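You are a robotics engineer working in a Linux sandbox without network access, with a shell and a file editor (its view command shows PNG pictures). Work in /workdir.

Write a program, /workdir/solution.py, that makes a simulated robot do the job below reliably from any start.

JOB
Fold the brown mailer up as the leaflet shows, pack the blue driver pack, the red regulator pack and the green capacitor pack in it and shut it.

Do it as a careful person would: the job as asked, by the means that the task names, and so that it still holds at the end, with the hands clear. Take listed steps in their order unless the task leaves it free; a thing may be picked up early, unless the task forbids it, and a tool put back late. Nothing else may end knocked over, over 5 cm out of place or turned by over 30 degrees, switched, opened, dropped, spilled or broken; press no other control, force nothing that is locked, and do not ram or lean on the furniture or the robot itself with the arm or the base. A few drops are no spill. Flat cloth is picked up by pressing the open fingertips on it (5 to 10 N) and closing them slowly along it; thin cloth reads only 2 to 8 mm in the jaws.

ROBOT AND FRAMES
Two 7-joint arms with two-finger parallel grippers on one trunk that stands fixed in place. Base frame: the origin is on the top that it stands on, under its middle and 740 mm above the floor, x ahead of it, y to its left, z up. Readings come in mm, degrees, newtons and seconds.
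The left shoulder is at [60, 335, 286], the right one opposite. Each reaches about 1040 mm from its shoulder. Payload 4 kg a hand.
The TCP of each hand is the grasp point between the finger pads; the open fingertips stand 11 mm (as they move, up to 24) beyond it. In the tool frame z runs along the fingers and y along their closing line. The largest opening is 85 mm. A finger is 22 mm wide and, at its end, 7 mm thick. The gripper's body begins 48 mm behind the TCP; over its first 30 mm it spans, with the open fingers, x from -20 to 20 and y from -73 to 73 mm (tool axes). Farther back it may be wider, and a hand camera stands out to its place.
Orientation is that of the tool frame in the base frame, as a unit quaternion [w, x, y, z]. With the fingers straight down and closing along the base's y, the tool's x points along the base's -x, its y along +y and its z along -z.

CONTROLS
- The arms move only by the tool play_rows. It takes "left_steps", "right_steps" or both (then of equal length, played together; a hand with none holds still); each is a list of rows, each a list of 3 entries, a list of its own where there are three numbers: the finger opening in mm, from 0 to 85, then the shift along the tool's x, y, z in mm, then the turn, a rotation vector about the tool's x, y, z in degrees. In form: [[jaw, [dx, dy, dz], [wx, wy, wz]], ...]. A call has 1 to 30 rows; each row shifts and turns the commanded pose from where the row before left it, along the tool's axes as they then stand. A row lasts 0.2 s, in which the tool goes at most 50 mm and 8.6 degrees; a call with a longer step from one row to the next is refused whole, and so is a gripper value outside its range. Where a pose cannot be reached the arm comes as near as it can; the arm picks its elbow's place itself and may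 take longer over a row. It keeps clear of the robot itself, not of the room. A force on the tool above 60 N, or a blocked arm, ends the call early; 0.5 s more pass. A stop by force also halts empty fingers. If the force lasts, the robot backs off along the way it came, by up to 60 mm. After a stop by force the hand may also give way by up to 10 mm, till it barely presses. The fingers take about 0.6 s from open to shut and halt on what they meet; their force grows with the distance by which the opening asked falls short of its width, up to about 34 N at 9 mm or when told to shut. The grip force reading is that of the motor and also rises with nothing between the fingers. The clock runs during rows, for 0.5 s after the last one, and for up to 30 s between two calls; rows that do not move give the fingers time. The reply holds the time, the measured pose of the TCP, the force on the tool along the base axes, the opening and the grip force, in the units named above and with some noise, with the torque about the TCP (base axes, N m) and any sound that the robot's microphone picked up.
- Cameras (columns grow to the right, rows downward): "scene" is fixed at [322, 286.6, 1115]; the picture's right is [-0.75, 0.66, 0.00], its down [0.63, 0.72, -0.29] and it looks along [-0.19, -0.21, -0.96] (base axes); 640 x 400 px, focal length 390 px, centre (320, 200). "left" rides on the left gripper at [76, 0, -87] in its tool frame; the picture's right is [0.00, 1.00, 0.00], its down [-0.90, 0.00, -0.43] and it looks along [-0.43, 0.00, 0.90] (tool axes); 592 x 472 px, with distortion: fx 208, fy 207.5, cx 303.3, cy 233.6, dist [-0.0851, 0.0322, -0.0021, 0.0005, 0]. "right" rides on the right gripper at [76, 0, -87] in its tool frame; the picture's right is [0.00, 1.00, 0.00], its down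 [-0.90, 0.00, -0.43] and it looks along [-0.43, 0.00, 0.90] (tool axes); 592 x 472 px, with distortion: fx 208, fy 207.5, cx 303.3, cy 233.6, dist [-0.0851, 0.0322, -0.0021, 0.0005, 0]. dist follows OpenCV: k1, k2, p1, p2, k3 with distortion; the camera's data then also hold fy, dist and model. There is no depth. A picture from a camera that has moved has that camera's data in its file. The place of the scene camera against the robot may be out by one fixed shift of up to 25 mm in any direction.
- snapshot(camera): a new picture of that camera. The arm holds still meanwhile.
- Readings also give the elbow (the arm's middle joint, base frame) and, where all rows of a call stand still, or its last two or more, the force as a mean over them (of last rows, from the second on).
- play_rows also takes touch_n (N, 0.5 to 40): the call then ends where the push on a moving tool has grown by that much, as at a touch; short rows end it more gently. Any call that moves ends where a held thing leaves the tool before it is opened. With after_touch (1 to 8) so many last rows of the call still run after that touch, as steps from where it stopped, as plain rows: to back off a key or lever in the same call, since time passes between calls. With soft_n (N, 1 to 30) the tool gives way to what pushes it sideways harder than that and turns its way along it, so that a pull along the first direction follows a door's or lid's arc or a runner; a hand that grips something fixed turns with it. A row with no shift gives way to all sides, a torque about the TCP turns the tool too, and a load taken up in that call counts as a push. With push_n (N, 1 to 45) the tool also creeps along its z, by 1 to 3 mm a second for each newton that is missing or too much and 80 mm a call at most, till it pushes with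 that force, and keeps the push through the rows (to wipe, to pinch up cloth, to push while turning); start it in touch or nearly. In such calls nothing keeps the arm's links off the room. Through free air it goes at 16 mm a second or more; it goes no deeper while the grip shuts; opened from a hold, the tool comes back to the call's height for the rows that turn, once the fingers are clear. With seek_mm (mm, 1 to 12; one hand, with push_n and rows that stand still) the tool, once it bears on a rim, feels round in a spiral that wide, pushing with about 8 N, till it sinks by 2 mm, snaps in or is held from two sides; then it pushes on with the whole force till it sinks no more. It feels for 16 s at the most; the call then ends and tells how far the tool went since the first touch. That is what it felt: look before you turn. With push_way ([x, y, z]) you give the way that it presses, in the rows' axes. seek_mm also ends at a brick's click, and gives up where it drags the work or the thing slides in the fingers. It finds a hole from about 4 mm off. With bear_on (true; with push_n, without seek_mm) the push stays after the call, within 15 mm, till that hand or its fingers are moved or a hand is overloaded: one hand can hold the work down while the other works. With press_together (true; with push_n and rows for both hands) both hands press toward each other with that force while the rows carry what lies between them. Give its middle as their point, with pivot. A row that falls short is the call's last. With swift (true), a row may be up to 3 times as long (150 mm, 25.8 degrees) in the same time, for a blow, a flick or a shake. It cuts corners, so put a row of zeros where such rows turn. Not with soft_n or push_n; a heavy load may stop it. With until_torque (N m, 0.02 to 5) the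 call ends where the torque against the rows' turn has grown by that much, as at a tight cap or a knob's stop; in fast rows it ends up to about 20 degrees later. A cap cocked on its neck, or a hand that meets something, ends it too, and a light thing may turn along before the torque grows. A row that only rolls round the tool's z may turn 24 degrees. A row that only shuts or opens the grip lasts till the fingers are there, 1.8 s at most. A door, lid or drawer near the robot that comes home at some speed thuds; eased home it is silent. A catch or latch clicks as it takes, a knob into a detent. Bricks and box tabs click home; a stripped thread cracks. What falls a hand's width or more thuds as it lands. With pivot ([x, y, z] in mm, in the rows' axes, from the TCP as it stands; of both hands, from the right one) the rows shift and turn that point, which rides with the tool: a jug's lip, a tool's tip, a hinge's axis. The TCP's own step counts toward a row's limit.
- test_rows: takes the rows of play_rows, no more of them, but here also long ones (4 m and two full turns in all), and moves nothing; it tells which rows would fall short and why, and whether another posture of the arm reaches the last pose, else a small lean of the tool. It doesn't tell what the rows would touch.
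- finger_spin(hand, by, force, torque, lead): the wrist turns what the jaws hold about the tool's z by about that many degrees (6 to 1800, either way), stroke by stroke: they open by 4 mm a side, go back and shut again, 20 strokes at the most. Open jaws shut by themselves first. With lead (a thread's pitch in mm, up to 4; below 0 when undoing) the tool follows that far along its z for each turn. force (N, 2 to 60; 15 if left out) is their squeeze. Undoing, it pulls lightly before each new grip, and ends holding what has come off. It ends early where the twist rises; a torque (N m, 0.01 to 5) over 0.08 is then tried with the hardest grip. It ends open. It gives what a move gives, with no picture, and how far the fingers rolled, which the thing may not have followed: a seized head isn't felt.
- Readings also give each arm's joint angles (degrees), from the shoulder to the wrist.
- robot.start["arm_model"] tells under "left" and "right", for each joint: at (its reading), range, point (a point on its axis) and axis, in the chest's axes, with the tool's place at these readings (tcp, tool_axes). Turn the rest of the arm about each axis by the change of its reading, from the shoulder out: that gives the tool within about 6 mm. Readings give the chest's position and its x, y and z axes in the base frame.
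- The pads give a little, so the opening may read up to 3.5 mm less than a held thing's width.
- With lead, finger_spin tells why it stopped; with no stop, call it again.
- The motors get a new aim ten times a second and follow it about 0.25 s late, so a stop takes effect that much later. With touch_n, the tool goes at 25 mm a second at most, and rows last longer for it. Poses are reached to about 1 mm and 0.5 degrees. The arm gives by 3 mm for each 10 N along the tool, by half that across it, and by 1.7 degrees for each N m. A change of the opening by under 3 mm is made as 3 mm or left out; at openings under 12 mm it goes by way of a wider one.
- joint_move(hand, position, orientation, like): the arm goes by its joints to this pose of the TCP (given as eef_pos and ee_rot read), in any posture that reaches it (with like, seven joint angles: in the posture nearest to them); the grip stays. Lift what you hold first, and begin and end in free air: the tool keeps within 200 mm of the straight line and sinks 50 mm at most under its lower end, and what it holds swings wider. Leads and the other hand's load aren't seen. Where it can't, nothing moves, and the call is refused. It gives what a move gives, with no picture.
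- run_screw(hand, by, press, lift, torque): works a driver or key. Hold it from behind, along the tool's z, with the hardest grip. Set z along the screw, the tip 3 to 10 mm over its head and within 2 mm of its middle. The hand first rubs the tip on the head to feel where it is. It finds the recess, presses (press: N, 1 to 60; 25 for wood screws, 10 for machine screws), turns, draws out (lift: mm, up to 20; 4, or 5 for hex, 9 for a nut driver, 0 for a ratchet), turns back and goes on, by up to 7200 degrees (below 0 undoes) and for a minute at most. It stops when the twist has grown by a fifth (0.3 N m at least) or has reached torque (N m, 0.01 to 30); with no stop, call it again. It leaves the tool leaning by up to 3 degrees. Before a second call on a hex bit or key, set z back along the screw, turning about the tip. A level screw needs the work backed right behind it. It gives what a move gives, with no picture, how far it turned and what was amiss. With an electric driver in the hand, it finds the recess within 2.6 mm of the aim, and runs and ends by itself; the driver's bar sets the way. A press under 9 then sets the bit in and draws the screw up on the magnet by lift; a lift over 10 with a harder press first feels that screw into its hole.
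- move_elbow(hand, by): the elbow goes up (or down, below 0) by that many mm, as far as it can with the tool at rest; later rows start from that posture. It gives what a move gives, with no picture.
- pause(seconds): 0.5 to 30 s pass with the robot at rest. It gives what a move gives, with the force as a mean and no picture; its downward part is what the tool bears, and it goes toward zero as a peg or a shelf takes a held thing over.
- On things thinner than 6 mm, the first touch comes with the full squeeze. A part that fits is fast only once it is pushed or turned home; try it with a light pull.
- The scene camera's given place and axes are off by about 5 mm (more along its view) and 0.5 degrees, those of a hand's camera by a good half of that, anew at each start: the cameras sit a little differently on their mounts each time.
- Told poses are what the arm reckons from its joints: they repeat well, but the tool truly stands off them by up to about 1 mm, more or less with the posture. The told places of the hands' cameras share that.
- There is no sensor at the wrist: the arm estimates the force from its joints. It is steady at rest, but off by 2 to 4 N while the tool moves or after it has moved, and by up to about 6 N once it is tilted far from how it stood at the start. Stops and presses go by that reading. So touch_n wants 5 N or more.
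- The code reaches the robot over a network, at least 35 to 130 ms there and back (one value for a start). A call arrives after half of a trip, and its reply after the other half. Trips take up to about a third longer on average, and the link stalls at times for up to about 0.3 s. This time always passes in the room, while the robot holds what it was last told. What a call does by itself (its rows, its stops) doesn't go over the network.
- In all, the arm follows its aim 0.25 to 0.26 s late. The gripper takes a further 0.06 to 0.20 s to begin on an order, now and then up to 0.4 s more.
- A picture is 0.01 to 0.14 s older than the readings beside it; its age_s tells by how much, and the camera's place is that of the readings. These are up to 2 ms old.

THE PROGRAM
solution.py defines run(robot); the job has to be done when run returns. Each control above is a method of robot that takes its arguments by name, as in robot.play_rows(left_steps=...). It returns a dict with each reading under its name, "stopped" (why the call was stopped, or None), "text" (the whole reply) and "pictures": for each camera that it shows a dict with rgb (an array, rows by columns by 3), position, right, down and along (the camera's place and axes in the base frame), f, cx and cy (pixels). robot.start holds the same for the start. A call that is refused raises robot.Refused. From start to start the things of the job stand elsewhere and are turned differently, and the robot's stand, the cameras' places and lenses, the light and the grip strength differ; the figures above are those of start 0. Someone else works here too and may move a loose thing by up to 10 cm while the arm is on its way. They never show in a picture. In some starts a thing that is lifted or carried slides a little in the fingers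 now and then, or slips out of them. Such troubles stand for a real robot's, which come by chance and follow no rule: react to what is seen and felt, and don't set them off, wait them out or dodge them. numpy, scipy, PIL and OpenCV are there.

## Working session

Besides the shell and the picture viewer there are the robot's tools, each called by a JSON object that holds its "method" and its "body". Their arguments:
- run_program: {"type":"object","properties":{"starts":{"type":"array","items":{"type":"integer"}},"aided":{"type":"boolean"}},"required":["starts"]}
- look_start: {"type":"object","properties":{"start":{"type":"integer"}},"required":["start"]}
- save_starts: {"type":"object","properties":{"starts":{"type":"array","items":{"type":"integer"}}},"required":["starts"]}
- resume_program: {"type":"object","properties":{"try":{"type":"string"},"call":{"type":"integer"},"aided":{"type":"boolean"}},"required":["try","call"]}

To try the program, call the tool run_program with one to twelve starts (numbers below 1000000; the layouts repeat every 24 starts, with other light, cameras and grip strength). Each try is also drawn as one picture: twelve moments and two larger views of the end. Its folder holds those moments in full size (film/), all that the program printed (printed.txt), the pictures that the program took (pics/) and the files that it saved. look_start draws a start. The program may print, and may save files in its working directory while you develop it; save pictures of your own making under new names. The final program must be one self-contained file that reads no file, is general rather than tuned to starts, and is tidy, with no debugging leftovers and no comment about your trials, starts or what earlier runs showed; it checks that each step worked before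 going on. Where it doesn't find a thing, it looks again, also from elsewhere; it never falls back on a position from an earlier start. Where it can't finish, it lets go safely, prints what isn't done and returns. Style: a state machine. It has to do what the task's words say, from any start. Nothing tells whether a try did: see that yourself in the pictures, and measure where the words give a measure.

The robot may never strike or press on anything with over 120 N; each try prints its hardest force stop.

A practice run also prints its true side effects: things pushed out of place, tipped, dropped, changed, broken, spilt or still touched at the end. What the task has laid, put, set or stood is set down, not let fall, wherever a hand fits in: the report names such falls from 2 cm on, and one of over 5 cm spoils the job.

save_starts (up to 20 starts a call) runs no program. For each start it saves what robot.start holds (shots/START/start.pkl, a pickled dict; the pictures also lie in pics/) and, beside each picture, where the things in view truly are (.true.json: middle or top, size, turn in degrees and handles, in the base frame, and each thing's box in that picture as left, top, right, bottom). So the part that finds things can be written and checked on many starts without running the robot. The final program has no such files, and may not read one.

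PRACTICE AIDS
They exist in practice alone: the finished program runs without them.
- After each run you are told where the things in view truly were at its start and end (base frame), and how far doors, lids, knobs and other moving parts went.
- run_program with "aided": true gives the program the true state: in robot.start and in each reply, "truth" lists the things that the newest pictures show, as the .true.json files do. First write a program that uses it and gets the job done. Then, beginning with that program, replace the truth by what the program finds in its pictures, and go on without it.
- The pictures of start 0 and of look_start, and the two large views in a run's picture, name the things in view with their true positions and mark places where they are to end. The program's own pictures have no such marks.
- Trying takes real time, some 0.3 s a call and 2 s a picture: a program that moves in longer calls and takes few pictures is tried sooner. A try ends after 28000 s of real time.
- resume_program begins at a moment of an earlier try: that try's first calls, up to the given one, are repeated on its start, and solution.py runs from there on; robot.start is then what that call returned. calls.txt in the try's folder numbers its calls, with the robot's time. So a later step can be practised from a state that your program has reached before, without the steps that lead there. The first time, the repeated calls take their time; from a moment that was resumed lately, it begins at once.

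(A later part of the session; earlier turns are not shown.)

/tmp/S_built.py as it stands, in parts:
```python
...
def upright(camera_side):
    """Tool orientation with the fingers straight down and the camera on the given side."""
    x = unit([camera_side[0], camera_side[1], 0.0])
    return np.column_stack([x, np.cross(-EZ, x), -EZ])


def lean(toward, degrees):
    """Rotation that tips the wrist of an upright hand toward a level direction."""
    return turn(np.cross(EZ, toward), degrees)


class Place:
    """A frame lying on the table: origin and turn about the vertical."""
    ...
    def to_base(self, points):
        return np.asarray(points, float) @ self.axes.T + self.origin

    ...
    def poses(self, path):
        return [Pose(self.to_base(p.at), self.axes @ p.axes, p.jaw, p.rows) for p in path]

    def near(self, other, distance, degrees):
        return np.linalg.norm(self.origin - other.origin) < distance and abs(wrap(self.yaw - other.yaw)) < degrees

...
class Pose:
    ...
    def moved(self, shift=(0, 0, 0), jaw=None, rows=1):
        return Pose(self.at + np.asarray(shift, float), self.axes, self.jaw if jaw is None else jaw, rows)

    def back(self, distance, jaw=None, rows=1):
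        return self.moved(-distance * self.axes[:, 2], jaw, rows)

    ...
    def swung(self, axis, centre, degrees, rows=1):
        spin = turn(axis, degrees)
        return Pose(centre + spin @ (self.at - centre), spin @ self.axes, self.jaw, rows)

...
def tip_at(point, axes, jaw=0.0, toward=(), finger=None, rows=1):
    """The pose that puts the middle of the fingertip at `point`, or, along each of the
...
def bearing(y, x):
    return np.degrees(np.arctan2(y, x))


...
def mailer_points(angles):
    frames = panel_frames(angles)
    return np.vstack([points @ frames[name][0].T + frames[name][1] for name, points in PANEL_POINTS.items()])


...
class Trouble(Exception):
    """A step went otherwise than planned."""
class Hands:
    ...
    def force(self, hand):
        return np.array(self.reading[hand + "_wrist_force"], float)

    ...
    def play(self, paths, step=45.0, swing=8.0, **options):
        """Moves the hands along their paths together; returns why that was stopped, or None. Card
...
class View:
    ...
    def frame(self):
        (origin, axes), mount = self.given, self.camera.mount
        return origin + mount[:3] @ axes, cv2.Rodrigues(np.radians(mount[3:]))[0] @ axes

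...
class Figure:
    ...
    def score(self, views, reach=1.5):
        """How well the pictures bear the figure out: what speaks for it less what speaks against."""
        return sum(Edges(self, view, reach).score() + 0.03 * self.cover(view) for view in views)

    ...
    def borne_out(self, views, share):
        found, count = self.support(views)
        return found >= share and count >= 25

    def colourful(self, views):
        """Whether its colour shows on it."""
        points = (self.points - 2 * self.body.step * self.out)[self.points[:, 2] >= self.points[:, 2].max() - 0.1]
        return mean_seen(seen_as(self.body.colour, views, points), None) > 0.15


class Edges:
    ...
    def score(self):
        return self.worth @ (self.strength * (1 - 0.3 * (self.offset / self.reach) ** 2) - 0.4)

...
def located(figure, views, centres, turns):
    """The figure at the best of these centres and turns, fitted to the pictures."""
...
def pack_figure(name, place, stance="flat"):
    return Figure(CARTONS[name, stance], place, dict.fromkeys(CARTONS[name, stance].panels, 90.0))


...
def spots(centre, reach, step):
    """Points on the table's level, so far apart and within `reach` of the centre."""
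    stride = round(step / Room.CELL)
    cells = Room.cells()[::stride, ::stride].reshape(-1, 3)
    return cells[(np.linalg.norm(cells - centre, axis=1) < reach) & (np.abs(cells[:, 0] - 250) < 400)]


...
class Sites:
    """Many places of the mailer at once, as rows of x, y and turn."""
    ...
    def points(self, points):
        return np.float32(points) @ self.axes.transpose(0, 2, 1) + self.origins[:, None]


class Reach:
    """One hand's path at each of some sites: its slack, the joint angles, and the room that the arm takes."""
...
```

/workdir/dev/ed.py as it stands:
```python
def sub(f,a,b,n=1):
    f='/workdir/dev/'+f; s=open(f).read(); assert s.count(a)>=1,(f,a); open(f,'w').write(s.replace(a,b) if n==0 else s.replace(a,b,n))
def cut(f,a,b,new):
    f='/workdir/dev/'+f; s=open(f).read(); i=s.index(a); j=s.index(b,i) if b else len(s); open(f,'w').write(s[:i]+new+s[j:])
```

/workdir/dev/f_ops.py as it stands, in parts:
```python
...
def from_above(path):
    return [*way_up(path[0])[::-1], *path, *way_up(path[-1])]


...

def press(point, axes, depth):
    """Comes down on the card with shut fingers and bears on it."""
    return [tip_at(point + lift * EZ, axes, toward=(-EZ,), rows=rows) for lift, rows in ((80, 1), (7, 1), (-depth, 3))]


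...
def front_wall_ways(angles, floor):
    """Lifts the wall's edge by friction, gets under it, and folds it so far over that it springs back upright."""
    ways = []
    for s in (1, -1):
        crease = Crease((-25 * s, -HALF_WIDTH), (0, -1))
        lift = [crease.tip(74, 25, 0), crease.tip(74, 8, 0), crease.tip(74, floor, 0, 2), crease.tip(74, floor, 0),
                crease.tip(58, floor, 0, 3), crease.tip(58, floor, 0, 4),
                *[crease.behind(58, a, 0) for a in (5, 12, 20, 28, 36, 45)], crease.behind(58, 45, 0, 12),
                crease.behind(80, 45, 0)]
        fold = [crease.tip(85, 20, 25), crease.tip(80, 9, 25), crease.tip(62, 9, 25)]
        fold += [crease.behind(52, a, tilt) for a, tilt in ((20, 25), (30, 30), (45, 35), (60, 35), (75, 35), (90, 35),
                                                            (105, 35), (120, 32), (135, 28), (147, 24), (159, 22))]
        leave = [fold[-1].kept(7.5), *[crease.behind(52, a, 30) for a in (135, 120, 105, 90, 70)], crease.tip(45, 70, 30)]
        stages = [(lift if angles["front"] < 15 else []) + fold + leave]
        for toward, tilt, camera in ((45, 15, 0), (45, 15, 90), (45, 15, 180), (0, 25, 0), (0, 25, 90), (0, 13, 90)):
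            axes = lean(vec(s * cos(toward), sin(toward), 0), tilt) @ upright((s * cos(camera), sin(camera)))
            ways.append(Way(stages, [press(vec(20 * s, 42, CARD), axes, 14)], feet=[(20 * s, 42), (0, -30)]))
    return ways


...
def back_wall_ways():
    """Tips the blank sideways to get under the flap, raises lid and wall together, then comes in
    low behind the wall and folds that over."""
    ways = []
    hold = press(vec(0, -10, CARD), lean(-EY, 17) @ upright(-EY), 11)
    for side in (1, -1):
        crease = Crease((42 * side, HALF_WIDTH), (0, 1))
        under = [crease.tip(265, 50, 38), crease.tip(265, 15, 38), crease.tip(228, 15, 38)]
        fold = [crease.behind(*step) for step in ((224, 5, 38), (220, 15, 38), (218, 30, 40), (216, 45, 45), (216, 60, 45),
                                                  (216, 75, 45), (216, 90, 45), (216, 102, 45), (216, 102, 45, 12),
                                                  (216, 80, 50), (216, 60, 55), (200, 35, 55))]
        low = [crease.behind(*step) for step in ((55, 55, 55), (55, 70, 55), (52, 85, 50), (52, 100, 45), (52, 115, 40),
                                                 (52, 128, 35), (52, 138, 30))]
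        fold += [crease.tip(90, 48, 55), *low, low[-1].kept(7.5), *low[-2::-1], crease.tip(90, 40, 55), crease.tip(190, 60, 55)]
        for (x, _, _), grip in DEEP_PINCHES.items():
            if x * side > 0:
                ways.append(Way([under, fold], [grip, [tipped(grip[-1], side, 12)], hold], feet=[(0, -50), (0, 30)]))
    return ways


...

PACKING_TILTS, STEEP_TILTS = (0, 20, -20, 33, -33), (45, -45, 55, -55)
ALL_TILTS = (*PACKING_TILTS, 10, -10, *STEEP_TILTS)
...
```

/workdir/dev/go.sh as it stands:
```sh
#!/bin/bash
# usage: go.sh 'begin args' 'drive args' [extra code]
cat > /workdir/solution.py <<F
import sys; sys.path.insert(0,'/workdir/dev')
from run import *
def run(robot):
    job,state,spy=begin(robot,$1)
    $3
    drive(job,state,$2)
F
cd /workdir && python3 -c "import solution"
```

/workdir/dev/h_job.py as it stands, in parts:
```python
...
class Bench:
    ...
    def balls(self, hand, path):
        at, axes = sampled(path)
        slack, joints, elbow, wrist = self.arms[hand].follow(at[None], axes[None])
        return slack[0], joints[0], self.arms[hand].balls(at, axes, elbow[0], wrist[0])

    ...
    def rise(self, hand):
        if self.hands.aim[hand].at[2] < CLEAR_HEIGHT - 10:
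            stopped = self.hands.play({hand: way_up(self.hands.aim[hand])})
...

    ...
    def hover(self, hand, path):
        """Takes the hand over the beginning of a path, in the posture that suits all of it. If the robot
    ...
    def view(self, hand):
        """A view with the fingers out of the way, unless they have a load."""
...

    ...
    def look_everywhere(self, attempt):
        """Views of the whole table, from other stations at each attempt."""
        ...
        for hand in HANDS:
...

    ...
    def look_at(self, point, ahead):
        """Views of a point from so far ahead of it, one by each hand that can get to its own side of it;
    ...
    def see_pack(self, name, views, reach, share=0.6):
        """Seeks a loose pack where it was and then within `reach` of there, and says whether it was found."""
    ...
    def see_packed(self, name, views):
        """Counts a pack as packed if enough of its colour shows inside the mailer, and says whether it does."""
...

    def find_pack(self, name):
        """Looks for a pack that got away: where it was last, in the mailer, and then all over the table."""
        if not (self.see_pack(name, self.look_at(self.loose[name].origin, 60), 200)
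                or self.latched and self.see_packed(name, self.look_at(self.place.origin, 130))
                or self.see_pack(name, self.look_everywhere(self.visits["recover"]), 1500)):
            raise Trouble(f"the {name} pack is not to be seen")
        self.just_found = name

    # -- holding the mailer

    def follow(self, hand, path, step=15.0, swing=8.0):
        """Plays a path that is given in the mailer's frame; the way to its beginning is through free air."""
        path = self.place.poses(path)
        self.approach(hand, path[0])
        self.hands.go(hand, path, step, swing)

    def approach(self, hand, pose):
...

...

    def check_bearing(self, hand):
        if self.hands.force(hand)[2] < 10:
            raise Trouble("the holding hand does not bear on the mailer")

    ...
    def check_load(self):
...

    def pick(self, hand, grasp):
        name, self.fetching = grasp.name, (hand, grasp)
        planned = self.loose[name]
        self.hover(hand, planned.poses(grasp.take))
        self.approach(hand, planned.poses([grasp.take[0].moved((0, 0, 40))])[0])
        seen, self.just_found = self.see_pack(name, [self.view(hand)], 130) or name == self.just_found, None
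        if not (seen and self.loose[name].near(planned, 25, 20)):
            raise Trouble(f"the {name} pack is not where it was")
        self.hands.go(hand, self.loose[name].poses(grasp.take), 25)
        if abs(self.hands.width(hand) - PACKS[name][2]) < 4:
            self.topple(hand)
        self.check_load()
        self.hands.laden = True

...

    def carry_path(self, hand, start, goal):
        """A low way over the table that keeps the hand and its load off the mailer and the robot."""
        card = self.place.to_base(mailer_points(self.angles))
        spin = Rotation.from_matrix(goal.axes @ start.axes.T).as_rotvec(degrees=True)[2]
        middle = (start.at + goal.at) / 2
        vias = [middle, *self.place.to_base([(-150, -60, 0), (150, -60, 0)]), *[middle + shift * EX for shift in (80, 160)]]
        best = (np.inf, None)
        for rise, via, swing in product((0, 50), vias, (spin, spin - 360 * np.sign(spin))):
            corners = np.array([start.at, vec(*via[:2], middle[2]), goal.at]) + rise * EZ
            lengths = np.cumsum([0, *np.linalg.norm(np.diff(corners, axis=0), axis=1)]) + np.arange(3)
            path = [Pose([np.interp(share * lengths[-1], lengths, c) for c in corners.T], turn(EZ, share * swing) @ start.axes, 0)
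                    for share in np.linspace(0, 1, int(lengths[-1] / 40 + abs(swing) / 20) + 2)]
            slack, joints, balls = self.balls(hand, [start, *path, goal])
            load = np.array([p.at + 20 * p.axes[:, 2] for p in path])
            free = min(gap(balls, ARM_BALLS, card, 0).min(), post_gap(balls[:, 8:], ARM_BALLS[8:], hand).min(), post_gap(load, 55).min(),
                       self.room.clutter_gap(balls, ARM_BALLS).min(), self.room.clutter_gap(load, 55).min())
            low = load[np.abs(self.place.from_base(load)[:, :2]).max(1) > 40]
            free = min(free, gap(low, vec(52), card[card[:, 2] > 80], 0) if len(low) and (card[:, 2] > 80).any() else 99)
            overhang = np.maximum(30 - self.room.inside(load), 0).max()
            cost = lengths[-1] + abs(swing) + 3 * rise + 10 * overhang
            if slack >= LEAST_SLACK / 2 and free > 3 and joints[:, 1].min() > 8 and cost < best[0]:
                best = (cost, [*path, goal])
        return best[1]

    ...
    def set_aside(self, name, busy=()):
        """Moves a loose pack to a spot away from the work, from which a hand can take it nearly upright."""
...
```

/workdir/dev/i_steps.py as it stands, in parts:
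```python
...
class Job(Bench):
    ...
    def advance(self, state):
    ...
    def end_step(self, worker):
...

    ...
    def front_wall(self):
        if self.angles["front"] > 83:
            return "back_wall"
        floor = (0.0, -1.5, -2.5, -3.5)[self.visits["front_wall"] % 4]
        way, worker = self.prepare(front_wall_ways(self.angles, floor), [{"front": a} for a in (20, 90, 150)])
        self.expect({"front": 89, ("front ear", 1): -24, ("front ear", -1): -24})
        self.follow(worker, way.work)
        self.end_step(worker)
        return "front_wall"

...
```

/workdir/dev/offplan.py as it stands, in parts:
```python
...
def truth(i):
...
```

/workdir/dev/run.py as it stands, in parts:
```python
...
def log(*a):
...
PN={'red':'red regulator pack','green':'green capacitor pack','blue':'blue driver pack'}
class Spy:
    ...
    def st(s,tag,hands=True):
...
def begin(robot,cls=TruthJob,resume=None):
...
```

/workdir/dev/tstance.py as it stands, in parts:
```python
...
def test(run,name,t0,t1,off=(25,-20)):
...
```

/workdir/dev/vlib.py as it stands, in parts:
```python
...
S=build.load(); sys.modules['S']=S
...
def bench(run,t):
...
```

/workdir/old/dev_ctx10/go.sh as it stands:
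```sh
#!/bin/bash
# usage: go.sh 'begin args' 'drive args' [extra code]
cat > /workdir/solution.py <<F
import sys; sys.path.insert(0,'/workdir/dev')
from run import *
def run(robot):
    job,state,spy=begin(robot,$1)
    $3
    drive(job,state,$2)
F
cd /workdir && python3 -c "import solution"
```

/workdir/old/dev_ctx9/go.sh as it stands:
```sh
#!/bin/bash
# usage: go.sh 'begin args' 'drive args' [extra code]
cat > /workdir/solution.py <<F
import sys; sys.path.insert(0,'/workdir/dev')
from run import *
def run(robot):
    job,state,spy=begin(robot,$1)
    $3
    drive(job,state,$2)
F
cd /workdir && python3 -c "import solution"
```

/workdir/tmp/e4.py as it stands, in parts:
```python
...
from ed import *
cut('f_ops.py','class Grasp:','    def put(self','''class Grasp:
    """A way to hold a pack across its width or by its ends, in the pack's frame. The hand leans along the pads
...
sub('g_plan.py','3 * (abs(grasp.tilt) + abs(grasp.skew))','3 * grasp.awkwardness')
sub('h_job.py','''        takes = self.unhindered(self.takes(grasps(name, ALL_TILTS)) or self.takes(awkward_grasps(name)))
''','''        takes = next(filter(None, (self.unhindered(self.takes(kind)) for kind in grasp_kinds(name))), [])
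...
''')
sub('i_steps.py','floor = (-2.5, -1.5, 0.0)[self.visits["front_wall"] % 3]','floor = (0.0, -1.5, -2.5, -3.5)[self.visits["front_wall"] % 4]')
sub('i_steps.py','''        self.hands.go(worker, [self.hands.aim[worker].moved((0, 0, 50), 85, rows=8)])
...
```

```bash
cd /workdir && cat > tmp/q.py <<'E'
from tstance import *
for a,b in((731,732),(781,782),(788,789),(795,835),(854,855),(894,895)): test('055_start149','blue',a,b)
E
PYTHONPATH=dev dev/py tmp/q.py
cat > tmp/e2.py <<'E'
import sys; sys.path.insert(0,'dev')
from ed import *
cut('h_job.py','    def find_pack(','    # -- holding the mailer','''    def stance_of(self, name, views, reach):
        """How a pack most likely stands, within `reach` of where it was, and its figure then."""
        known = self.loose[name]
        figures = {stance: located(pack_figure(name, known, stance), views, spots(known.origin, reach, 10), range(0, 180, 12))
                   for stance in STANCES}
        return max(figures.items(), key=lambda found: found[1].score(views, 2.0))

    def find_pack(self, name):
        """Looks for a pack that got away: where it was last, in the mailer, and then all over the table."""
        self.just_found = name
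        views = self.look_at(self.loose[name].origin, 60)
        if (self.stance_of(name, views, 200)[0] == "flat" and self.see_pack(name, views, 200)
                or self.latched and self.see_packed(name, self.look_at(self.place.origin, 130))):
            return
        views = self.look_everywhere(self.visits["recover"])
        stance, figure = self.stance_of(name, views, 1500)
        if stance != "flat" and figure.borne_out(views, 0.75) and figure.colourful(views):
            self.loose[name] = figure.place
            self.lay_flat(figure)
            views = self.look_at(figure.place.origin, 60)
        if not self.see_pack(name, views, 1500):
            raise Trouble(f"the {name} pack is not to be seen")

''')
cut('h_job.py','    def pick(','    def carry_path(','''    def check_place(self, hand, name, distance, degrees, must_show):
        """Looks whether a pack still lies where the hand is going for it, and takes up small shifts."""
        planned = self.loose[name]
        seen = self.see_pack(name, [self.view(hand)], 130)
        if must_show and not seen or not self.loose[name].near(planned, distance, degrees):
            raise Trouble(f"the {name} pack is not where it was")

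    def pick(self, hand, grasp):
        """Comes down round a pack by feel, with a look before that and another before the fingers shut."""
        name, self.fetching = grasp.name, (hand, grasp)
        above, around, shut = grasp.take
        self.hover(hand, self.loose[name].poses(grasp.take))
        self.approach(hand, self.loose[name].poses([above.moved((0, 0, 40))])[0])
        must_show, self.just_found = name != self.just_found, None
        self.check_place(hand, name, 25, 20, must_show)
        place = self.loose[name]
        self.hands.go(hand, place.poses([above, around.moved((0, 0, 27))]), 25)
        if self.hands.play({hand: place.poses([around])}, 3, touch_n=6):
            raise Trouble(f"a finger came down on the {name} pack")
        self.check_place(hand, name, 9, 12, False)
        self.hands.go(hand, place.poses([shut]))
        self.check_load()
        self.hands.laden = True

    def lay_flat(self, figure):
        """Leans a standing pack over till it lies down, by the hand and toward the side that has most room."""
        card = self.place.to_base(mailer_points(self.angles))
        place, best = figure.place, (LEAST_SLACK, None, None)
        for hand, path in product(HANDS, tipping_paths(figure.points[:, 2].max())):
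            reach = Reach(self.arms[hand], self.room, from_above(path), Sites([place.x, place.y, place.yaw]))
            room = min(reach.slack[0], gap(reach.balls[0], ARM_BALLS, card, 0).min() + 10)
            if room > best[0]:
                best = (room, hand, place.poses(path))
        _, hand, path = best
        if hand is None:
            raise Trouble("a standing pack cannot be laid flat")
        self.hover(hand, path)
        self.hands.go(hand, path, 20)
        self.rise(hand)

''')
sub('h_job.py','''    def check_bearing(self, hand):''','''    def bear_down(self, hand, force):
        """Presses on along the fingers till the hand bears on the mailer with about this force."""
        deeper = np.clip(0.45 * (force - self.hands.force(hand)[2]), 0, 10)
        self.hands.go(hand, [self.hands.aim[hand].back(-deeper, rows=3)])

    def check_bearing(self, hand):''')
sub('f_ops.py','''PACKING_TILTS, STEEP_TILTS =''','''def tipping_paths(height):
    """Ways to take a standing pack by its top and to lean it over till it topples, in its own frame."""
    paths = []
    for way, camera, tilt in product((1, -1), (1, -1), (0, 25, -25)):
        shut = tip_at(vec(0, 0, height - 15), lean(EX, tilt) @ upright(camera * EX), 22, toward=(-EZ,)).moved(jaw=0, rows=4)
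        over = [shut.swung(EX, vec(0, 11 * way, 0), -way * angle, 3) for angle in (14, 28, 42)]
        opened = over[-1].moved(jaw=33, rows=4)
        paths.append([shut.moved((0, 0, 70), 70), shut.moved(jaw=70), shut, *over, opened, opened.back(60, rows=8)])
    return paths


PACKING_TILTS, STEEP_TILTS =''')
sub('f_ops.py','''def press(point, axes, depth):
    """Comes down on the card with shut fingers and bears on it."""
    return [tip_at(point + lift * EZ, axes, toward=(-EZ,), rows=rows) for lift, rows in ((80, 1), (7, 1), (-depth, 3))]''','''def press(point, axes, depth, pull):
    """Comes down on the card with shut fingers, bears on it, and pulls against the push that it is to take."""
    path = [tip_at(point + lift * EZ, axes, toward=(-EZ,), rows=rows) for lift, rows in ((80, 1), (7, 1), (-depth, 3))]
    return [*path, path[-1].moved(pull, rows=3)]''')
sub('f_ops.py','press(vec(20 * s, 42, CARD), axes, 14)','press(vec(20 * s, 44, CARD), axes, 14, -8 * EY)')
sub('f_ops.py','lean(-EY, 17) @ upright(-EY), 11)','lean(-EY, 17) @ upright(-EY), 11, 3 * EY)')
sub('i_steps.py','''        self.follow(worker, way.work)
        self.end_step(worker)
        return "front_wall"''','''        self.bear_down(OTHER[worker], 40)
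        self.follow(worker, way.work)
        self.end_step(worker)
        return "front_wall"''')
sub('i_steps.py','(0.0, -1.5, -2.5, -3.5)[self.visits["front_wall"] % 4]','(-1.0, -2.0, 0.0)[(self.visits["front_wall"] - 1) % 3]')
E
python3 tmp/e2.py; grep -n "press(" dev/f_ops.py; cat > solution.py <<'E'
import sys; sys.path.insert(0,'/workdir/dev')
from run import *
def run(robot):
    job,state,spy=begin(robot,resume='056_start169')
    n=[0]
    for k in range(3):
        spy.verbose=k==0; state=job.advance(state); spy.st('== '+state); log(job.loose,spy.truth[PN['red']])
        if state!='recover': break
    job.set_aside('red'); log(job.loose,spy.truth[PN['red']])
E
```

```text
51:def press(point, axes, depth, pull):
120:            ways.append(Way(stages, [press(vec(20 * s, 44, CARD), axes, 14, -8 * EY)], feet=[(20 * s, 42), (0, -30)]))
133:    hold = press(vec(0, -10, CARD), lean(-EY, 17) @ upright(-EY), 11, 3 * EY)Traceback (most recent call last):
  File "/workdir/tmp/q.py", line 1, in <module>
    from tstance import *
  File "/workdir/dev/tstance.py", line 1, in <module>
    from vlib import *
  File "/workdir/dev/vlib.py", line 3, in <module>
    from sheet import *
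  File "/workdir/dev/sheet.py", line 1, in <module>
    import glob,pickle,cv2,numpy as np,sys
ModuleNotFoundError: No module named 'cv2'
```

{"method": "resume_program", "body": {"try": "056_start169", "call": 52, "aided": true}}

```text
start 169: the program crashed; ended at 322 s after 130 calls; force stops 0; side effects: none; picture: runs/061_start169/film.png
truly, at the start (base frame, mm): brown mailer middle [133.0, -49.0, 2.0], turned -87.0 degrees; blue driver pack middle [270.0, 323.0, 11.0], turned -20.0 degrees; brown mailer inside top [137.0, -49.0, 3.0], turned -87.0 degrees; red regulator pack middle [333.0, -305.0, 11.0], turned -164.0 degrees; green capacitor pack middle [239.0, 219.0, 11.0], turned -104.0 degrees; leaflet middle [475.0, 315.0, 133.0], turned -79.0 degrees; brown mailer tuck flap middle [404.0, -36.0, 2.0], turned to -0.0 degrees (shut 90.0, open 0.0); brown mailer right lid wing middle [322.0, -152.0, 2.0], turned to 0.0 degrees (shut 90.0, open 0.0); brown mailer lid middle [317.0, -40.0, 2.0], turned to -0.0 degrees (shut 90.0, open 0.0); brown mailer right back ear middle [230.0, -166.0, 2.0], turned to 0.0 degrees (shut 90.0, open 0.0); brown mailer back wall middle [226.0, -44.0, 2.0], turned to -0.0 degrees (shut 90.0, open 0.0); brown mailer left lid wing middle [311.0, 72.0, 2.0], turned to 0.0 degrees (shut 90.0, open 0.0); brown mailer left back ear middle [218.0, 77.0, 2.0], turned to 0.0 degrees (shut 90.0, open 0.0)
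truly, at the end (base frame, mm): brown mailer middle [133.0, -49.0, 2.0], turned -87.0 degrees; blue driver pack middle [178.0, 481.0, 11.0], turned 1.0 degrees; brown mailer inside top [137.0, -49.0, 3.0], turned -87.0 degrees; red regulator pack middle [305.0, -322.0, 38.0], turned 1.0 degrees; green capacitor pack middle [239.0, 219.0, 11.0], turned -104.0 degrees; brown mailer right lid wing middle [322.0, -152.0, 2.0], turned to 0.0 degrees (shut 90.0, open 0.0); brown mailer right back ear middle [230.0, -166.0, 2.0], turned to 0.0 degrees (shut 90.0, open 0.0); brown mailer right inner wall middle [143.0, -254.0, 2.0], turned to 0.0 degrees (shut 90.0, open 0.0); brown mailer right wall top middle [141.0, -218.0, 2.0], turned to 0.0 degrees (shut 90.0, open 0.0); brown mailer right outer wall middle [140.0, -181.0, 2.0], turned to -0.0 degrees (shut 90.0, open 0.0); brown mailer lid middle [317.0, -40.0, 2.0], turned to -0.0 degrees (shut 90.0, open 0.0); card divider middle [246.0, -600.0, 48.0], turned -90.0 degrees; brown mailer back wall middle [226.0, -44.0, 2.0], turned to -0.0 degrees (shut 90.0, open 0.0); leaflet middle [475.0, 315.0, 133.0], turned -79.0 degrees; card divider middle [202.0, -600.0, 48.0], turned -90.0 degrees; brown mailer right front ear middle [48.0, -174.0, 2.0], turned to -0.0 degrees (shut 90.0, open 0.0)
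truly, parts that move: brown mailer tuck flap turns from 90 (shut) to 0 (open) degrees: -0 at the start, -0 to -0 on the way, -0 at the end; brown mailer right lid wing turns from 90 (shut) to 0 (open) degrees: 0 at the start, 0 to 0 on the way, 0 at the end; brown mailer lid turns from 90 (shut) to 0 (open) degrees: -0 at the start, -0 to -0 on the way, -0 at the end; brown mailer right back ear turns from 90 (shut) to 0 (open) degrees: 0 at the start, 0 to 0 on the way, 0 at the end; brown mailer back wall turns from 90 (shut) to 0 (open) degrees: -0 at the start, -0 to -0 on the way, -0 at the end; brown mailer left lid wing turns from 90 (shut) to 0 (open) degrees: 0 at the start, 0 to 0 on the way, 0 at the end; brown mailer left back ear turns from 90 (shut) to 0 (open) degrees: 0 at the start, 0 to 0 on the way, 0 at the end; brown mailer right inner wall turns from 90 (shut) to 0 (open) degrees: 0 at the start, 0 to 0 on the way, 0 at the end
Trouble with the front wall: a standing pack cannot be laid flat
Trouble with the front wall: a standing pack cannot be laid flat
Trouble with the front wall: a standing pack cannot be laid flat
Traceback (most recent call last):
  File "solution.py", line 9, in run
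    job.set_aside('red'); log(job.loose,spy.truth[PN['red']])
    ~~~~~~~~~~~~~^^^^^^^
  File "/tmp/S_built.py", line 1954, in set_aside
    self.pick(hand, grasp)
    ~~~~~~~~~^^^^^^^^^^^^^
  File "/workdir/dev/run.py", line 69, in pick
    try: super().pick(hand,g)
         ~~~~~~~~~~~~^^^^^^^^
  File "/tmp/S_built.py", line 1842, in pick
    self.check_place(hand, name, 25, 20, must_show)
    ~~~~~~~~~~~~~~~~^^^^^^^^^^^^^^^^^^^^^^^^^^^^^^^
  File "/tmp/S_built.py", line 1833, in check_place
    raise Trouble(f"the {name} pack is not where it was")
S.Trouble: the red pack is not where it was
```

```bash
cd /workdir && d=$(ls -d runs/*_start169 | tail -1); tail -22 $d/log.txt | cut -c1-260
```

```text
145.0 play  |133,-49,2 y-87 t0| 
151.6 play  |133,-49,2 y-87 t0| 
154.0 play  |133,-49,2 y-87 t0| 
156.3 play  |133,-49,2 y-87 t0| 
160.8 play  |133,-49,2 y-87 t0| 
163.1 play  |133,-49,2 y-87 t0| 
165.3 play  |133,-49,2 y-87 t0| 
174.2 play  |133,-49,2 y-87 t0| 
176.4 play  |133,-49,2 y-87 t0| 
178.6 play  |133,-49,2 y-87 t0| 
!! Trouble with the front wall: a standing pack cannot be laid flat
178.6 == recover  |133,-49,2 y-87 t0| 
{'red': (305.4, -321.1, 90.6 deg), 'green': (238.7, 219.9, 76.8 deg), 'blue': (180.0, 480.0, 0.0 deg)} {'name': 'red regulator pack', 'centre': [305.0, -322.0, 38.0], 'size': [75.0, 46.0, 22.0], 'yaw': 1.0, 'tilt': 90, 'foot_top_z': [0.0, 75.0]}
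   inspect 2 views 0s (+0.9 +0.7 -0.1) sup0.99/484 
!! Trouble with the front wall: a standing pack cannot be laid flat
243.8 == recover  |133,-49,2 y-87 t0| 
{'red': (304.8, -321.3, 90.1 deg), 'green': (238.7, 220.4, 76.9 deg), 'blue': (180.0, 480.0, 0.0 deg)} {'name': 'red regulator pack', 'centre': [305.0, -322.0, 38.0], 'size': [75.0, 46.0, 22.0], 'yaw': 1.0, 'tilt': 90, 'foot_top_z': [0.0, 75.0]}
   inspect 2 views 0s (+0.9 +1.1 -0.1) sup0.99/482 
!! Trouble with the front wall: a standing pack cannot be laid flat
312.4 == recover  |133,-49,2 y-87 t0| 
{'red': (305.4, -321.2, 89.8 deg), 'green': (238.2, 220.8, 76.9 deg), 'blue': (177.3, 482.8, 1.2 deg)} {'name': 'red regulator pack', 'centre': [305.0, -322.0, 38.0], 'size': [75.0, 46.0, 22.0], 'yaw': 1.0, 'tilt': 90, 'foot_top_z': [0.0, 75.0]}
   pick 322 red right awk 33 w 46.0 (+0.4 +0.8 +88.8) > (+0.7 -63.5 +80.3) w85.2
```

```bash
cd /workdir && cat dev/b_kin.py | sed -n 1,107p; cat > tmp/q.py <<'E'
import sys; sys.path.insert(0,'dev')
from tstance import *
for a,b in((731,732),(781,782),(788,789),(795,835),(854,855),(894,895)): test('055_start149','blue',a,b)
j=bench('056_start169',103)
place=S.Place(305,-322,90)
card=j.place.to_base(S.mailer_points(j.angles))
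for hand in S.HANDS:
  for path in S.tipping_paths(73.5):
    r=S.Reach(j.arms[hand],j.room,S.from_above(path),S.Sites([place.x,place.y,place.yaw]))
    print(hand,r.slack[0].round(),end='; ')
E
dev/py tmp/q.py
```

```text
# ---------------------------------------------------------------- arm model

SWIVELS = np.float32([0, -15, 15, -30, 30])
HAND_BALLS = np.float32([(0, 0, -250, 48), (0, 0, -200, 48), (0, 0, -155, 46), (-12, 0, -105, 46), (65, 0, -160, 42),
                         (72, 0, -105, 34), (0, 40, -65, 30), (0, -40, -65, 30), (0, 0, -30, 28), (0, 0, 8, 15)])
ARM_BALLS = np.float32([*[55] * 4, *[50] * 4, *HAND_BALLS[:, 3]])


def bearing(y, x):
    return np.degrees(np.arctan2(y, x))


def unwound(angles, period):
    """Angles along the last axis with their jumps by whole periods taken out."""
    jumps = np.rint(np.diff(angles, prepend=angles[..., :1]) / period)
    return angles - period * np.cumsum(jumps, -1)


class Arm:
    """Shoulder-elbow-wrist model of one arm, for choosing among ways to do a step."""

    def __init__(self, hand, start):
        model = start["arm_model"][hand]
        points = np.array(model["point"]) + np.array(start["chest position"])
        tcp = np.array(model["tcp"]) + np.array(start["chest position"])
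        self.hand, self.refused = hand, []
        self.shoulder = np.float32([points[0][0], points[0][1], points[1][2]])
        self.upper, self.fore, self.tool = (float(np.linalg.norm(b - a)) for a, b in
                                            ((points[1], points[3]), (points[3], points[5]), (points[5], tcp)))
        self.limits = [float(high) for _, high in model["range"]]
        self.mirror = -float(np.sign(model["axis"][0][2]))
        x, y, _ = np.array(model["tool_axes"]) @ (points[5] - points[3])
        self.roll_zero = 90.0 * round((model["at"][6] * self.mirror - bearing(y, -x)) / 90.0 + 2 * (model["at"][5] < 0))

    def follow(self, at, axes):
        """For m paths of n poses each: the least slack to the joints' limits (degrees) with the best
        swivel of the elbow, and the joint angles, elbows and wrists along the way."""
        at, axes = np.float32(at), np.float32(axes)
        wrist = at - self.tool * axes[..., 2]
        reach = np.sqrt(dot(wrist - self.shoulder, wrist - self.shoulder))
        along = (wrist - self.shoulder) / reach[..., None]
        left = np.stack([-along[..., 1], along[..., 0], 0 * reach], -1) / np.hypot(along[..., :1], along[..., 1:2])
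        up = np.cross(along, left)
        first, second = (np.arccos(np.clip((a ** 2 + reach ** 2 - b ** 2) / (2 * a * reach), -1, 1))
                         for a, b in ((self.upper, self.fore), (self.fore, self.upper)))
        bend, c, s = np.degrees(first + second), np.cos(second), np.sin(second)
        rise, sway = cos(SWIVELS)[:, None, None], sin(SWIVELS)[:, None, None]
        x, y, z = ([dot(axes[..., i], way) for way in (along, up, left)] for i in range(3))
        fore_x, fore_y, fore_z = (c * t[0] - s * (rise * t[1] + sway * t[2]) for t in (x, y, z))
        plain = bearing(rise * z[2] - sway * z[1], -c * (rise * z[1] + sway * z[2]) - s * z[0])
        roll = unwound(plain, 180)
        roll -= 180 * np.sign(roll[..., :1]) * (np.abs(roll[..., :1]) > 125)
        flips = np.rint((roll - plain) / 180)
        pitch = np.degrees(np.arccos(np.clip(fore_z, -1, 1)))
        spin = unwound(wrap(bearing(fore_y, -fore_x) + self.roll_zero + 180 * flips), 360)
        slack = np.minimum.reduce([self.limits[4] - np.abs(roll), self.limits[5] - pitch, self.limits[6] - np.abs(spin),
                                   75 - np.abs(np.diff(roll, prepend=roll[..., :1]))]).min(2)
        slack = np.minimum(slack, np.minimum(2 * (self.limits[3] - bend), bend - 10).min(1)) - np.abs(SWIVELS)[:, None] / 4
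        best = np.minimum(slack, 25).argmax(0)
        pick = best, np.arange(len(at))
        out = rise[best] * up + sway[best] * left
        upper = np.cos(first)[..., None] * along + np.sin(first)[..., None] * out
        joints = np.stack([*self.shoulder_joints(upper, np.cross(out, along)), bend, self.mirror * roll[pick],
                           pitch[pick] * (1 - 2 * (flips[pick] % 2)), self.mirror * spin[pick]], -1)
        return slack[pick], joints, self.shoulder + self.upper * upper, wrist

    def shoulder_joints(self, upper, hinge):
        """The first three joint angles, from the directions of the upper arm and of the elbow's axis."""
        across = upper[..., 0] * hinge[..., 1] - upper[..., 1] * hinge[..., 0]
        sign = np.where(across < 0, -1, 1)
        return (-self.mirror * bearing(sign * upper[..., 1], sign * upper[..., 0]),
                sign * np.degrees(np.arccos(np.clip(upper[..., 2], -1, 1))),
                self.mirror * bearing(sign * hinge[..., 2], sign * across))

    def balls(self, at, axes, elbow, wrist):
        """Centres of the balls (radii in ARM_BALLS) that cover the arm and its hand."""
        upper = [self.shoulder + share * (elbow - self.shoulder) for share in (0.4, 0.6, 0.8, 1.0)]
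        fore = [elbow + share * (wrist - elbow) for share in (0.25, 0.5, 0.75, 1.0)]
        hand = at[..., None, :] + HAND_BALLS[:, :3] @ np.swapaxes(axes, -1, -2)
        return np.concatenate([np.stack(upper + fore, -2), hand], -2, dtype=np.float32)


def postures(joints):
    """This posture, its twin with the shoulder turned half round, and one with the elbow straight up;
    first the one that leaves the shoulder most room on the way down."""
    first, second, third = joints[:3]
    twin, level = [wrap(first + 180), -second, wrap(third + 180)], [first - third, second, 0]
    order = [twin, level, joints[:3]] if second < 0 and abs(third) > 40 else [joints[:3], level, twin]
    return [np.concatenate([shoulder, joints[3:]]) for shoulder in order]


def sampled(path):
    """Places and axes along a path, at fairly even steps and at its lowest and most leaning."""
    poses, dense = path[:1], spread(path[0], [p.moved() for p in path[1:]], 110.0, 20.0)
    marked = [min(dense, key=lambda p: p.at[2]), max(dense, key=lambda p: p.axes[2, 2]), dense[-1]]
    for pose in dense:
        if pose in marked or np.linalg.norm(pose.at - poses[-1].at) / 40 + angle_between(pose, poses[-1]) / 12 > 1:
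            poses.append(pose)
    return np.array([p.at for p in poses]), np.array([p.axes for p in poses])


def gap(centres, radii, other_centres, other_radii):
    """Least distance between two sets of balls, over the last two axes of each."""
    apart = np.sqrt(sum((centres[..., :, None, i] - other_centres[..., None, :, i]) ** 2 for i in range(3)))
    return (apart - radii[:, None] - other_radii).min((-1, -2))
055_start149 blue 2 z 20.0 | flat sc20 sup0.61/107 c1 [-16.  -3.  -1.] | on edge sc54 sup0.98/105 c1 [ 0. -1. -0.] | on end sc27 sup0.84/89 c1 [16. 25. -4.]
055_start149 blue 2 z 20.0 | flat sc38 sup0.59/213 c1 [  2. -13.   5.] | on edge sc97 sup0.87/160 c1 [-1. -2.  3.] | on end sc68 sup0.76/184 c1 [26. 10.  1.]
055_start149 blue 2 z 20.0 | flat sc62 sup0.70/132 c1 [-15. -13.   1.] | on edge sc113 sup0.81/139 c1 [ 2.  1. -1.] | on end sc24 sup0.43/81 c0 [-22.  -5.   4.]
055_start149 blue 16 z 20.0 | flat sc149 sup0.57/566 c1 [ 2. -8.  0.] | on edge sc330 sup0.87/547 c1 [ 0. -1.  2.] | on end sc115 sup0.64/574 c1 [27.  9.  3.]
055_start149 blue 2 z 20.0 | flat sc40 sup0.60/213 c1 [  3. -13.   5.] | on edge sc106 sup0.89/180 c1 [-0. -2.  3.] | on end sc69 sup0.77/184 c1 [26. 10.  1.]
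055_start149 blue 2 z 20.0 | flat sc73 sup0.64/149 c1 [-3. -4. -5.] | on edge sc109 sup0.84/136 c1 [-1. -0.  0.] | on end sc-11 sup0.35/173 c1 [45. 19. -9.]
left -20.0; left -59.0; left -10.0; left -10.0; left -10.0; left -10.0; left -10.0; left -10.0; left -23.0; left -10.0; left -10.0; left -23.0; right -70.0; right -37.0; right -54.0; right -74.0; right -48.0; right -45.0; right -10.0; right 1.0; right 1.0; right -10.0; right 1.0; right 1.0; 
```

```bash
cd /workdir && cat > tmp/e3.py <<'E'
import sys; sys.path.insert(0,'dev')
from ed import *
cut('f_ops.py','def tipping_paths(','PACKING_TILTS, STEEP_TILTS =','''def tipping_paths(height):
    """Ways to take a standing pack by its top, turn it, and lean it over till it topples, in its own frame."""
    paths = []
    for spin, way, camera, tilt in product((0, 45, -45, 90, -90), (1, -1), (1, -1), (0, 25, -25)):
        shut = tip_at(vec(0, 0, height - 15), lean(EX, tilt) @ upright(camera * EX), 22, toward=(-EZ,)).moved(jaw=0, rows=4)
        over = [shut.swung(EX, vec(0, 11 * way, 0), -way * angle, 3) for angle in np.linspace(0, bearing(22, height) + 11, 4)]
        opened = over[-1].moved(jaw=33, rows=4)
        paths.append([shut.moved((0, 0, 70), 70), shut.moved(jaw=70), shut,
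                      *Place(0, 0, spin).poses([*over, opened, opened.back(60, rows=8)])])
    return paths


''')
sub('h_job.py','room = min(reach.slack[0], gap(reach.balls[0], ARM_BALLS, card, 0).min() + 10)','room = min(reach.slack[0], gap(reach.balls[0], ARM_BALLS, card, 0).min() + 10, EASY_SLACK)')
E
python3 tmp/e3.py; cat > tmp/q.py <<'E'
import sys; sys.path.insert(0,'dev')
from tstance import *
j=bench('056_start169',103)
for xy in ((305,-322),(200,-200),(100,-150),(60,-560),(400,0),(150,100)):
 for H in (73.5,38.5):
  o=[]
  for yaw in (0,45,90):
    o.append(max(S.Reach(j.arms[hand],j.room,S.from_above(path),S.Sites([*xy,yaw])).slack[0] for hand in S.HANDS for path in S.tipping_paths(H)))
  print(xy,H,np.round(o),end='; ')
E
dev/py tmp/q.py; sed -i 's/spy.verbose=k==0; //' solution.py
```

```text
(305, -322) 73.5 [32. 32. 20.]; (305, -322) 38.5 [28. 28. 17.]; (200, -200) 73.5 [28. 36. 27.]; (200, -200) 38.5 [26. 28. 27.]; (100, -150) 73.5 [15. 22. 13.]; (100, -150) 38.5 [16. 21. 13.]; (60, -560) 73.5 [5. 4. 4.]; (60, -560) 38.5 [6. 0. 6.]; (400, 0) 73.5 [34. 33. 34.]; (400, 0) 38.5 [26. 26. 29.]; (150, 100) 73.5 [30. 28. 26.]; (150, 100) 38.5 [26. 26. 26.]; 
```

{"method": "resume_program", "body": {"try": "056_start169", "call": 52, "aided": true}}

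```text
start 169: the program ran to its end; ended at 240 s after 72 calls; force stops 0; side effects: none; picture: runs/062_start169/film.png
truly, at the start (base frame, mm): brown mailer middle [133.0, -49.0, 2.0], turned -87.0 degrees; blue driver pack middle [270.0, 323.0, 11.0], turned -20.0 degrees; brown mailer inside top [137.0, -49.0, 3.0], turned -87.0 degrees; red regulator pack middle [333.0, -305.0, 11.0], turned -164.0 degrees; green capacitor pack middle [239.0, 219.0, 11.0], turned -104.0 degrees; leaflet middle [475.0, 315.0, 133.0], turned -79.0 degrees; brown mailer tuck flap middle [404.0, -36.0, 2.0], turned to -0.0 degrees (shut 90.0, open 0.0); brown mailer right lid wing middle [322.0, -152.0, 2.0], turned to 0.0 degrees (shut 90.0, open 0.0); brown mailer lid middle [317.0, -40.0, 2.0], turned to -0.0 degrees (shut 90.0, open 0.0); brown mailer right back ear middle [230.0, -166.0, 2.0], turned to 0.0 degrees (shut 90.0, open 0.0); brown mailer back wall middle [226.0, -44.0, 2.0], turned to -0.0 degrees (shut 90.0, open 0.0); brown mailer left lid wing middle [311.0, 72.0, 2.0], turned to 0.0 degrees (shut 90.0, open 0.0); brown mailer left back ear middle [218.0, 77.0, 2.0], turned to 0.0 degrees (shut 90.0, open 0.0)
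truly, at the end (base frame, mm): 
truly, parts that move: brown mailer tuck flap turns from 90 (shut) to 0 (open) degrees: -0 at the start, -0 to -0 on the way, -0 at the end; brown mailer right lid wing turns from 90 (shut) to 0 (open) degrees: 0 at the start, 0 to 0 on the way, 0 at the end; brown mailer lid turns from 90 (shut) to 0 (open) degrees: -0 at the start, -0 to -0 on the way, -0 at the end; brown mailer right back ear turns from 90 (shut) to 0 (open) degrees: 0 at the start, 0 to 0 on the way, 0 at the end; brown mailer back wall turns from 90 (shut) to 0 (open) degrees: -0 at the start, -0 to -0 on the way, -0 at the end; brown mailer left lid wing turns from 90 (shut) to 0 (open) degrees: 0 at the start, 0 to 0 on the way, 0 at the end; brown mailer left back ear turns from 90 (shut) to 0 (open) degrees: 0 at the start, 0 to 0 on the way, 0 at the end; brown mailer right inner wall turns from 90 (shut) to 0 (open) degrees: 0 at the start, 0 to 0 on the way, 0 at the end
```

```bash
cd /workdir && d=$(ls -d runs/*_start169 | tail -1); tail -12 $d/log.txt | cut -c1-260
```

```text
resume /workdir/runs/056_start169/state_0103.7.pkl 103.7
   inspect 2 views 0s (+1.0 +0.7 -0.1) sup0.99/479  red(+28.6 +15.8 +14.5)
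206.3 == front_wall  |133,-49,2 y-87 t0| 
{'red': (348.1, -318.2, 8.0 deg), 'green': (238.7, 219.9, 76.8 deg), 'blue': (180.0, 480.0, 0.0 deg)} {'name': 'red regulator pack', 'centre': [347.0, -318.0, 11.0], 'size': [75.0, 46.0, 22.0], 'yaw': 7.0, 'tilt': 180, 'foot_top_z': [0.0, 22.0]}
   pick 226 red right awk 0 w 46.0 (+1.1 +0.8 +1.0) > (+1.2 +0.1 -0.3) w46.0
   stopped 236: stopped in row 21 (right hand): the force on the tool changed by as much as was asked; the commanded pose now lies on the row's line, as far along as 
{'red': (390.0, -450.0, 0.0 deg), 'green': (238.7, 219.9, 76.8 deg), 'blue': (180.0, 480.0, 0.0 deg)} {'name': 'red regulator pack', 'centre': [391.0, -450.0, 11.0], 'size': [75.0, 46.0, 22.0], 'yaw': 0.0, 'tilt': 180, 'foot_top_z': [0.0, 22.0]}
```

```bash
cd /workdir && sed -n 1,60p dev/mock.py | cut -c1-220 && time dev/py dev/mock.py 48 49 50 58 2>&1 | tail -12 | cut -c1-200; dev/go.sh "" ""
```

```text
# kinematic stand-in for the robot: tests planning and code paths offline (dev only)
import sys,os,json,glob,pickle,time; sys.path.insert(0,'/workdir/dev')
os.environ['OMP_NUM_THREADS']=os.environ['OPENBLAS_NUM_THREADS']='1'
import numpy as np, build, rooms
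from scipy.spatial.transform import Rotation as Ro
S=build.load(); S.print=lambda *a:0
EXTRA={3:{'red':(230,180,20)},16:{'red':(250,330,40)},22:{'green':(150,-470,30)}}
class Mock:
    class Refused(Exception): pass
    def __init__(s,i):
        s.start=pickle.load(open(f'/workdir/shots/{i}/start.pkl','rb')); s.r=dict(s.start); s.arms={h:S.Arm(h,s.start) for h in S.HANDS}; s.job=None; s.calls=0; s.notes=[]
    def set(s,h,at,R,jaw,q=None):
        x,y,z,w=Ro.from_matrix(R).as_quat(); s.r[h+'_eef_pos']=at; s.r[h+'_ee_rot']=[w,x,y,z]
        sl,j,e,_=s.arms[h].follow(at[None,None],R[None,None]); s.r[h+'_joint angles']=j[0,0]; s.r[h+'_elbow']=e[0,0]
        if jaw is not None:
            w=max(jaw,3)
            if s.job.grasp and jaw==0: w=s.job.grasp.width-1
            s.r[h+'_grip_width']=w
        return sl[0]
    def get(s,h):
        w,x,y,z=s.r[h+'_ee_rot']; return np.array(s.r[h+'_eef_pos'],float),Ro.from_quat([x,y,z,w]).as_matrix()
    def rep(s,dt): s.r['t']+=dt; s.calls+=1; return {**s.r,'stopped':None,'text':''}
    def play_rows(s,left_steps=None,right_steps=None,**k):
        for h,rows in(('left',left_steps),('right',right_steps)):
            if rows:
                at,R=s.get(h); n=len(rows); assert n<=30
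                for jaw,d,w in rows:
                    assert np.linalg.norm(d)<=50 and np.linalg.norm(w)<=(24 if np.linalg.norm(d)<1e-6 and np.hypot(w[0],w[1])<1e-6 else 8.6) and 0<=jaw<=85,(jaw,d,w)
                    at=at+R@d; R=R@Ro.from_rotvec(w,degrees=True).as_matrix()
                if s.set(h,at,R,jaw)<0: s.notes.append('SLACK')
        return s.rep(0.2*n+0.5)
    def joint_move(s,hand,position,orientation,like):
        w,x,y,z=orientation; dt=np.abs(np.array(like)-s.r[hand+'_joint angles']).max()/20+1
        s.set(hand,np.array(position),Ro.from_quat([x,y,z,w]).as_matrix(),None); s.r[hand+'_joint angles']=np.array(like); return s.rep(dt)
    def snapshot(s,camera): return {'pictures':{camera:None},'text':''}
    def test_rows(s,**k): return {'text':''}
    def pause(s,seconds): return s.rep(seconds)
class MockJob(S.Job):
    grasp=None
    def view(s,h): s.hands.look(h)
    def confirm(s,*a,**k): pass
    def check_bearing(s,*a): pass
    def flap_is_in(s,*a): return True
    def see_pack(s,*a,**k): return True
    def see_packed(s,n,v): del s.loose[n]; s.packed.add(n); return True
    def inspect(s):
        if len(s.look_at(s.place.origin,40))<2: s.out+='(1view)'
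        R=s.rng; s.angles.update({k:v if v==90 else v+R.normal()*(4 if k=='back' else 2) for k,v in s.outcomes[0].items()}); s.outcomes=[{}]
        s.place=S.Place(s.place.x+2*R.normal(),s.place.y+2*R.normal(),s.place.yaw+R.normal())
        s.latched={d for d in(1,-1) if s.angles['inner',d]==90}
    def pick(s,h,g): s.grasp=g; super().pick(h,g)
    def set_down(s,h,p,*a): super().set_down(h,p,*a); s.grasp=None
    def set_aside(s,name,*a):
        super().set_aside(name,*a); p=s.loose[name]; s.out+='[%s>%.0f,%.0f]'%(name[0],p.x,p.y)
    def carry_path(s,*a):
        r=super().carry_path(*a); s.out+='J' if r is None else 'H' if max(p.at[2] for p in r)>200 else ''; return r
    def plan(s,ways,shapes=({},)):
        p=super().plan(ways,shapes)
        if p and not p.blocking:
            q=p.drags[-1][1][-1] if p.drags else s.place
48 t=913 calls=266 cpu=8 mem=215 [g>210,-360] fr:l11 ba:l1*1(203,100,-33) ea:l0*1(202,120,42) ea:r1*1(221,-59,162) si:r1*1(260,82,100) si:l1*1(241,84,71) pa:l0 pa:r1 pa:l0 fl:l3*1(231,105,59) wi:l3 wi
49 t=1042 calls=296 cpu=20 mem=361 [b>180,480]J[r>0,-570] fr:r6*1(314,-148,3) ba:l1*1(315,-288,3) ea:l0*1(337,-309,78) ea:r0*1(340,-144,101) si:r0*1(319,-103,116) si:l0*1(261,-303,86) pa:r1J pa:r3 pa:
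50 t=964 calls=292 cpu=20 mem=375 J[b>30,480][g>210,480] fr:r9*1(311,-86,-141) ba:r4*1(228,-87,-148) ea:r1*1(227,-108,148) ea:l0*1(366,-287,95) si:r0*1(347,-87,111) si:l0*1(311,-307,95) pa:r1*1(311,-1
58 t=878 calls=256 cpu=10 mem=361 [b>210,-390][g>300,-300] fr:l5 ba:l1*1(259,19,-16) ea:l0*1(258,79,22) ea:r1*1(282,-22,111) si:r0 si:l1*1(305,-23,80) pa:l1 pa:r0 pa:r4 fl:l4*1(278,63,63) wi:l3 wi:r3*
real	0m31.549s
user	0m57.439s
sys	0m2.389s
```

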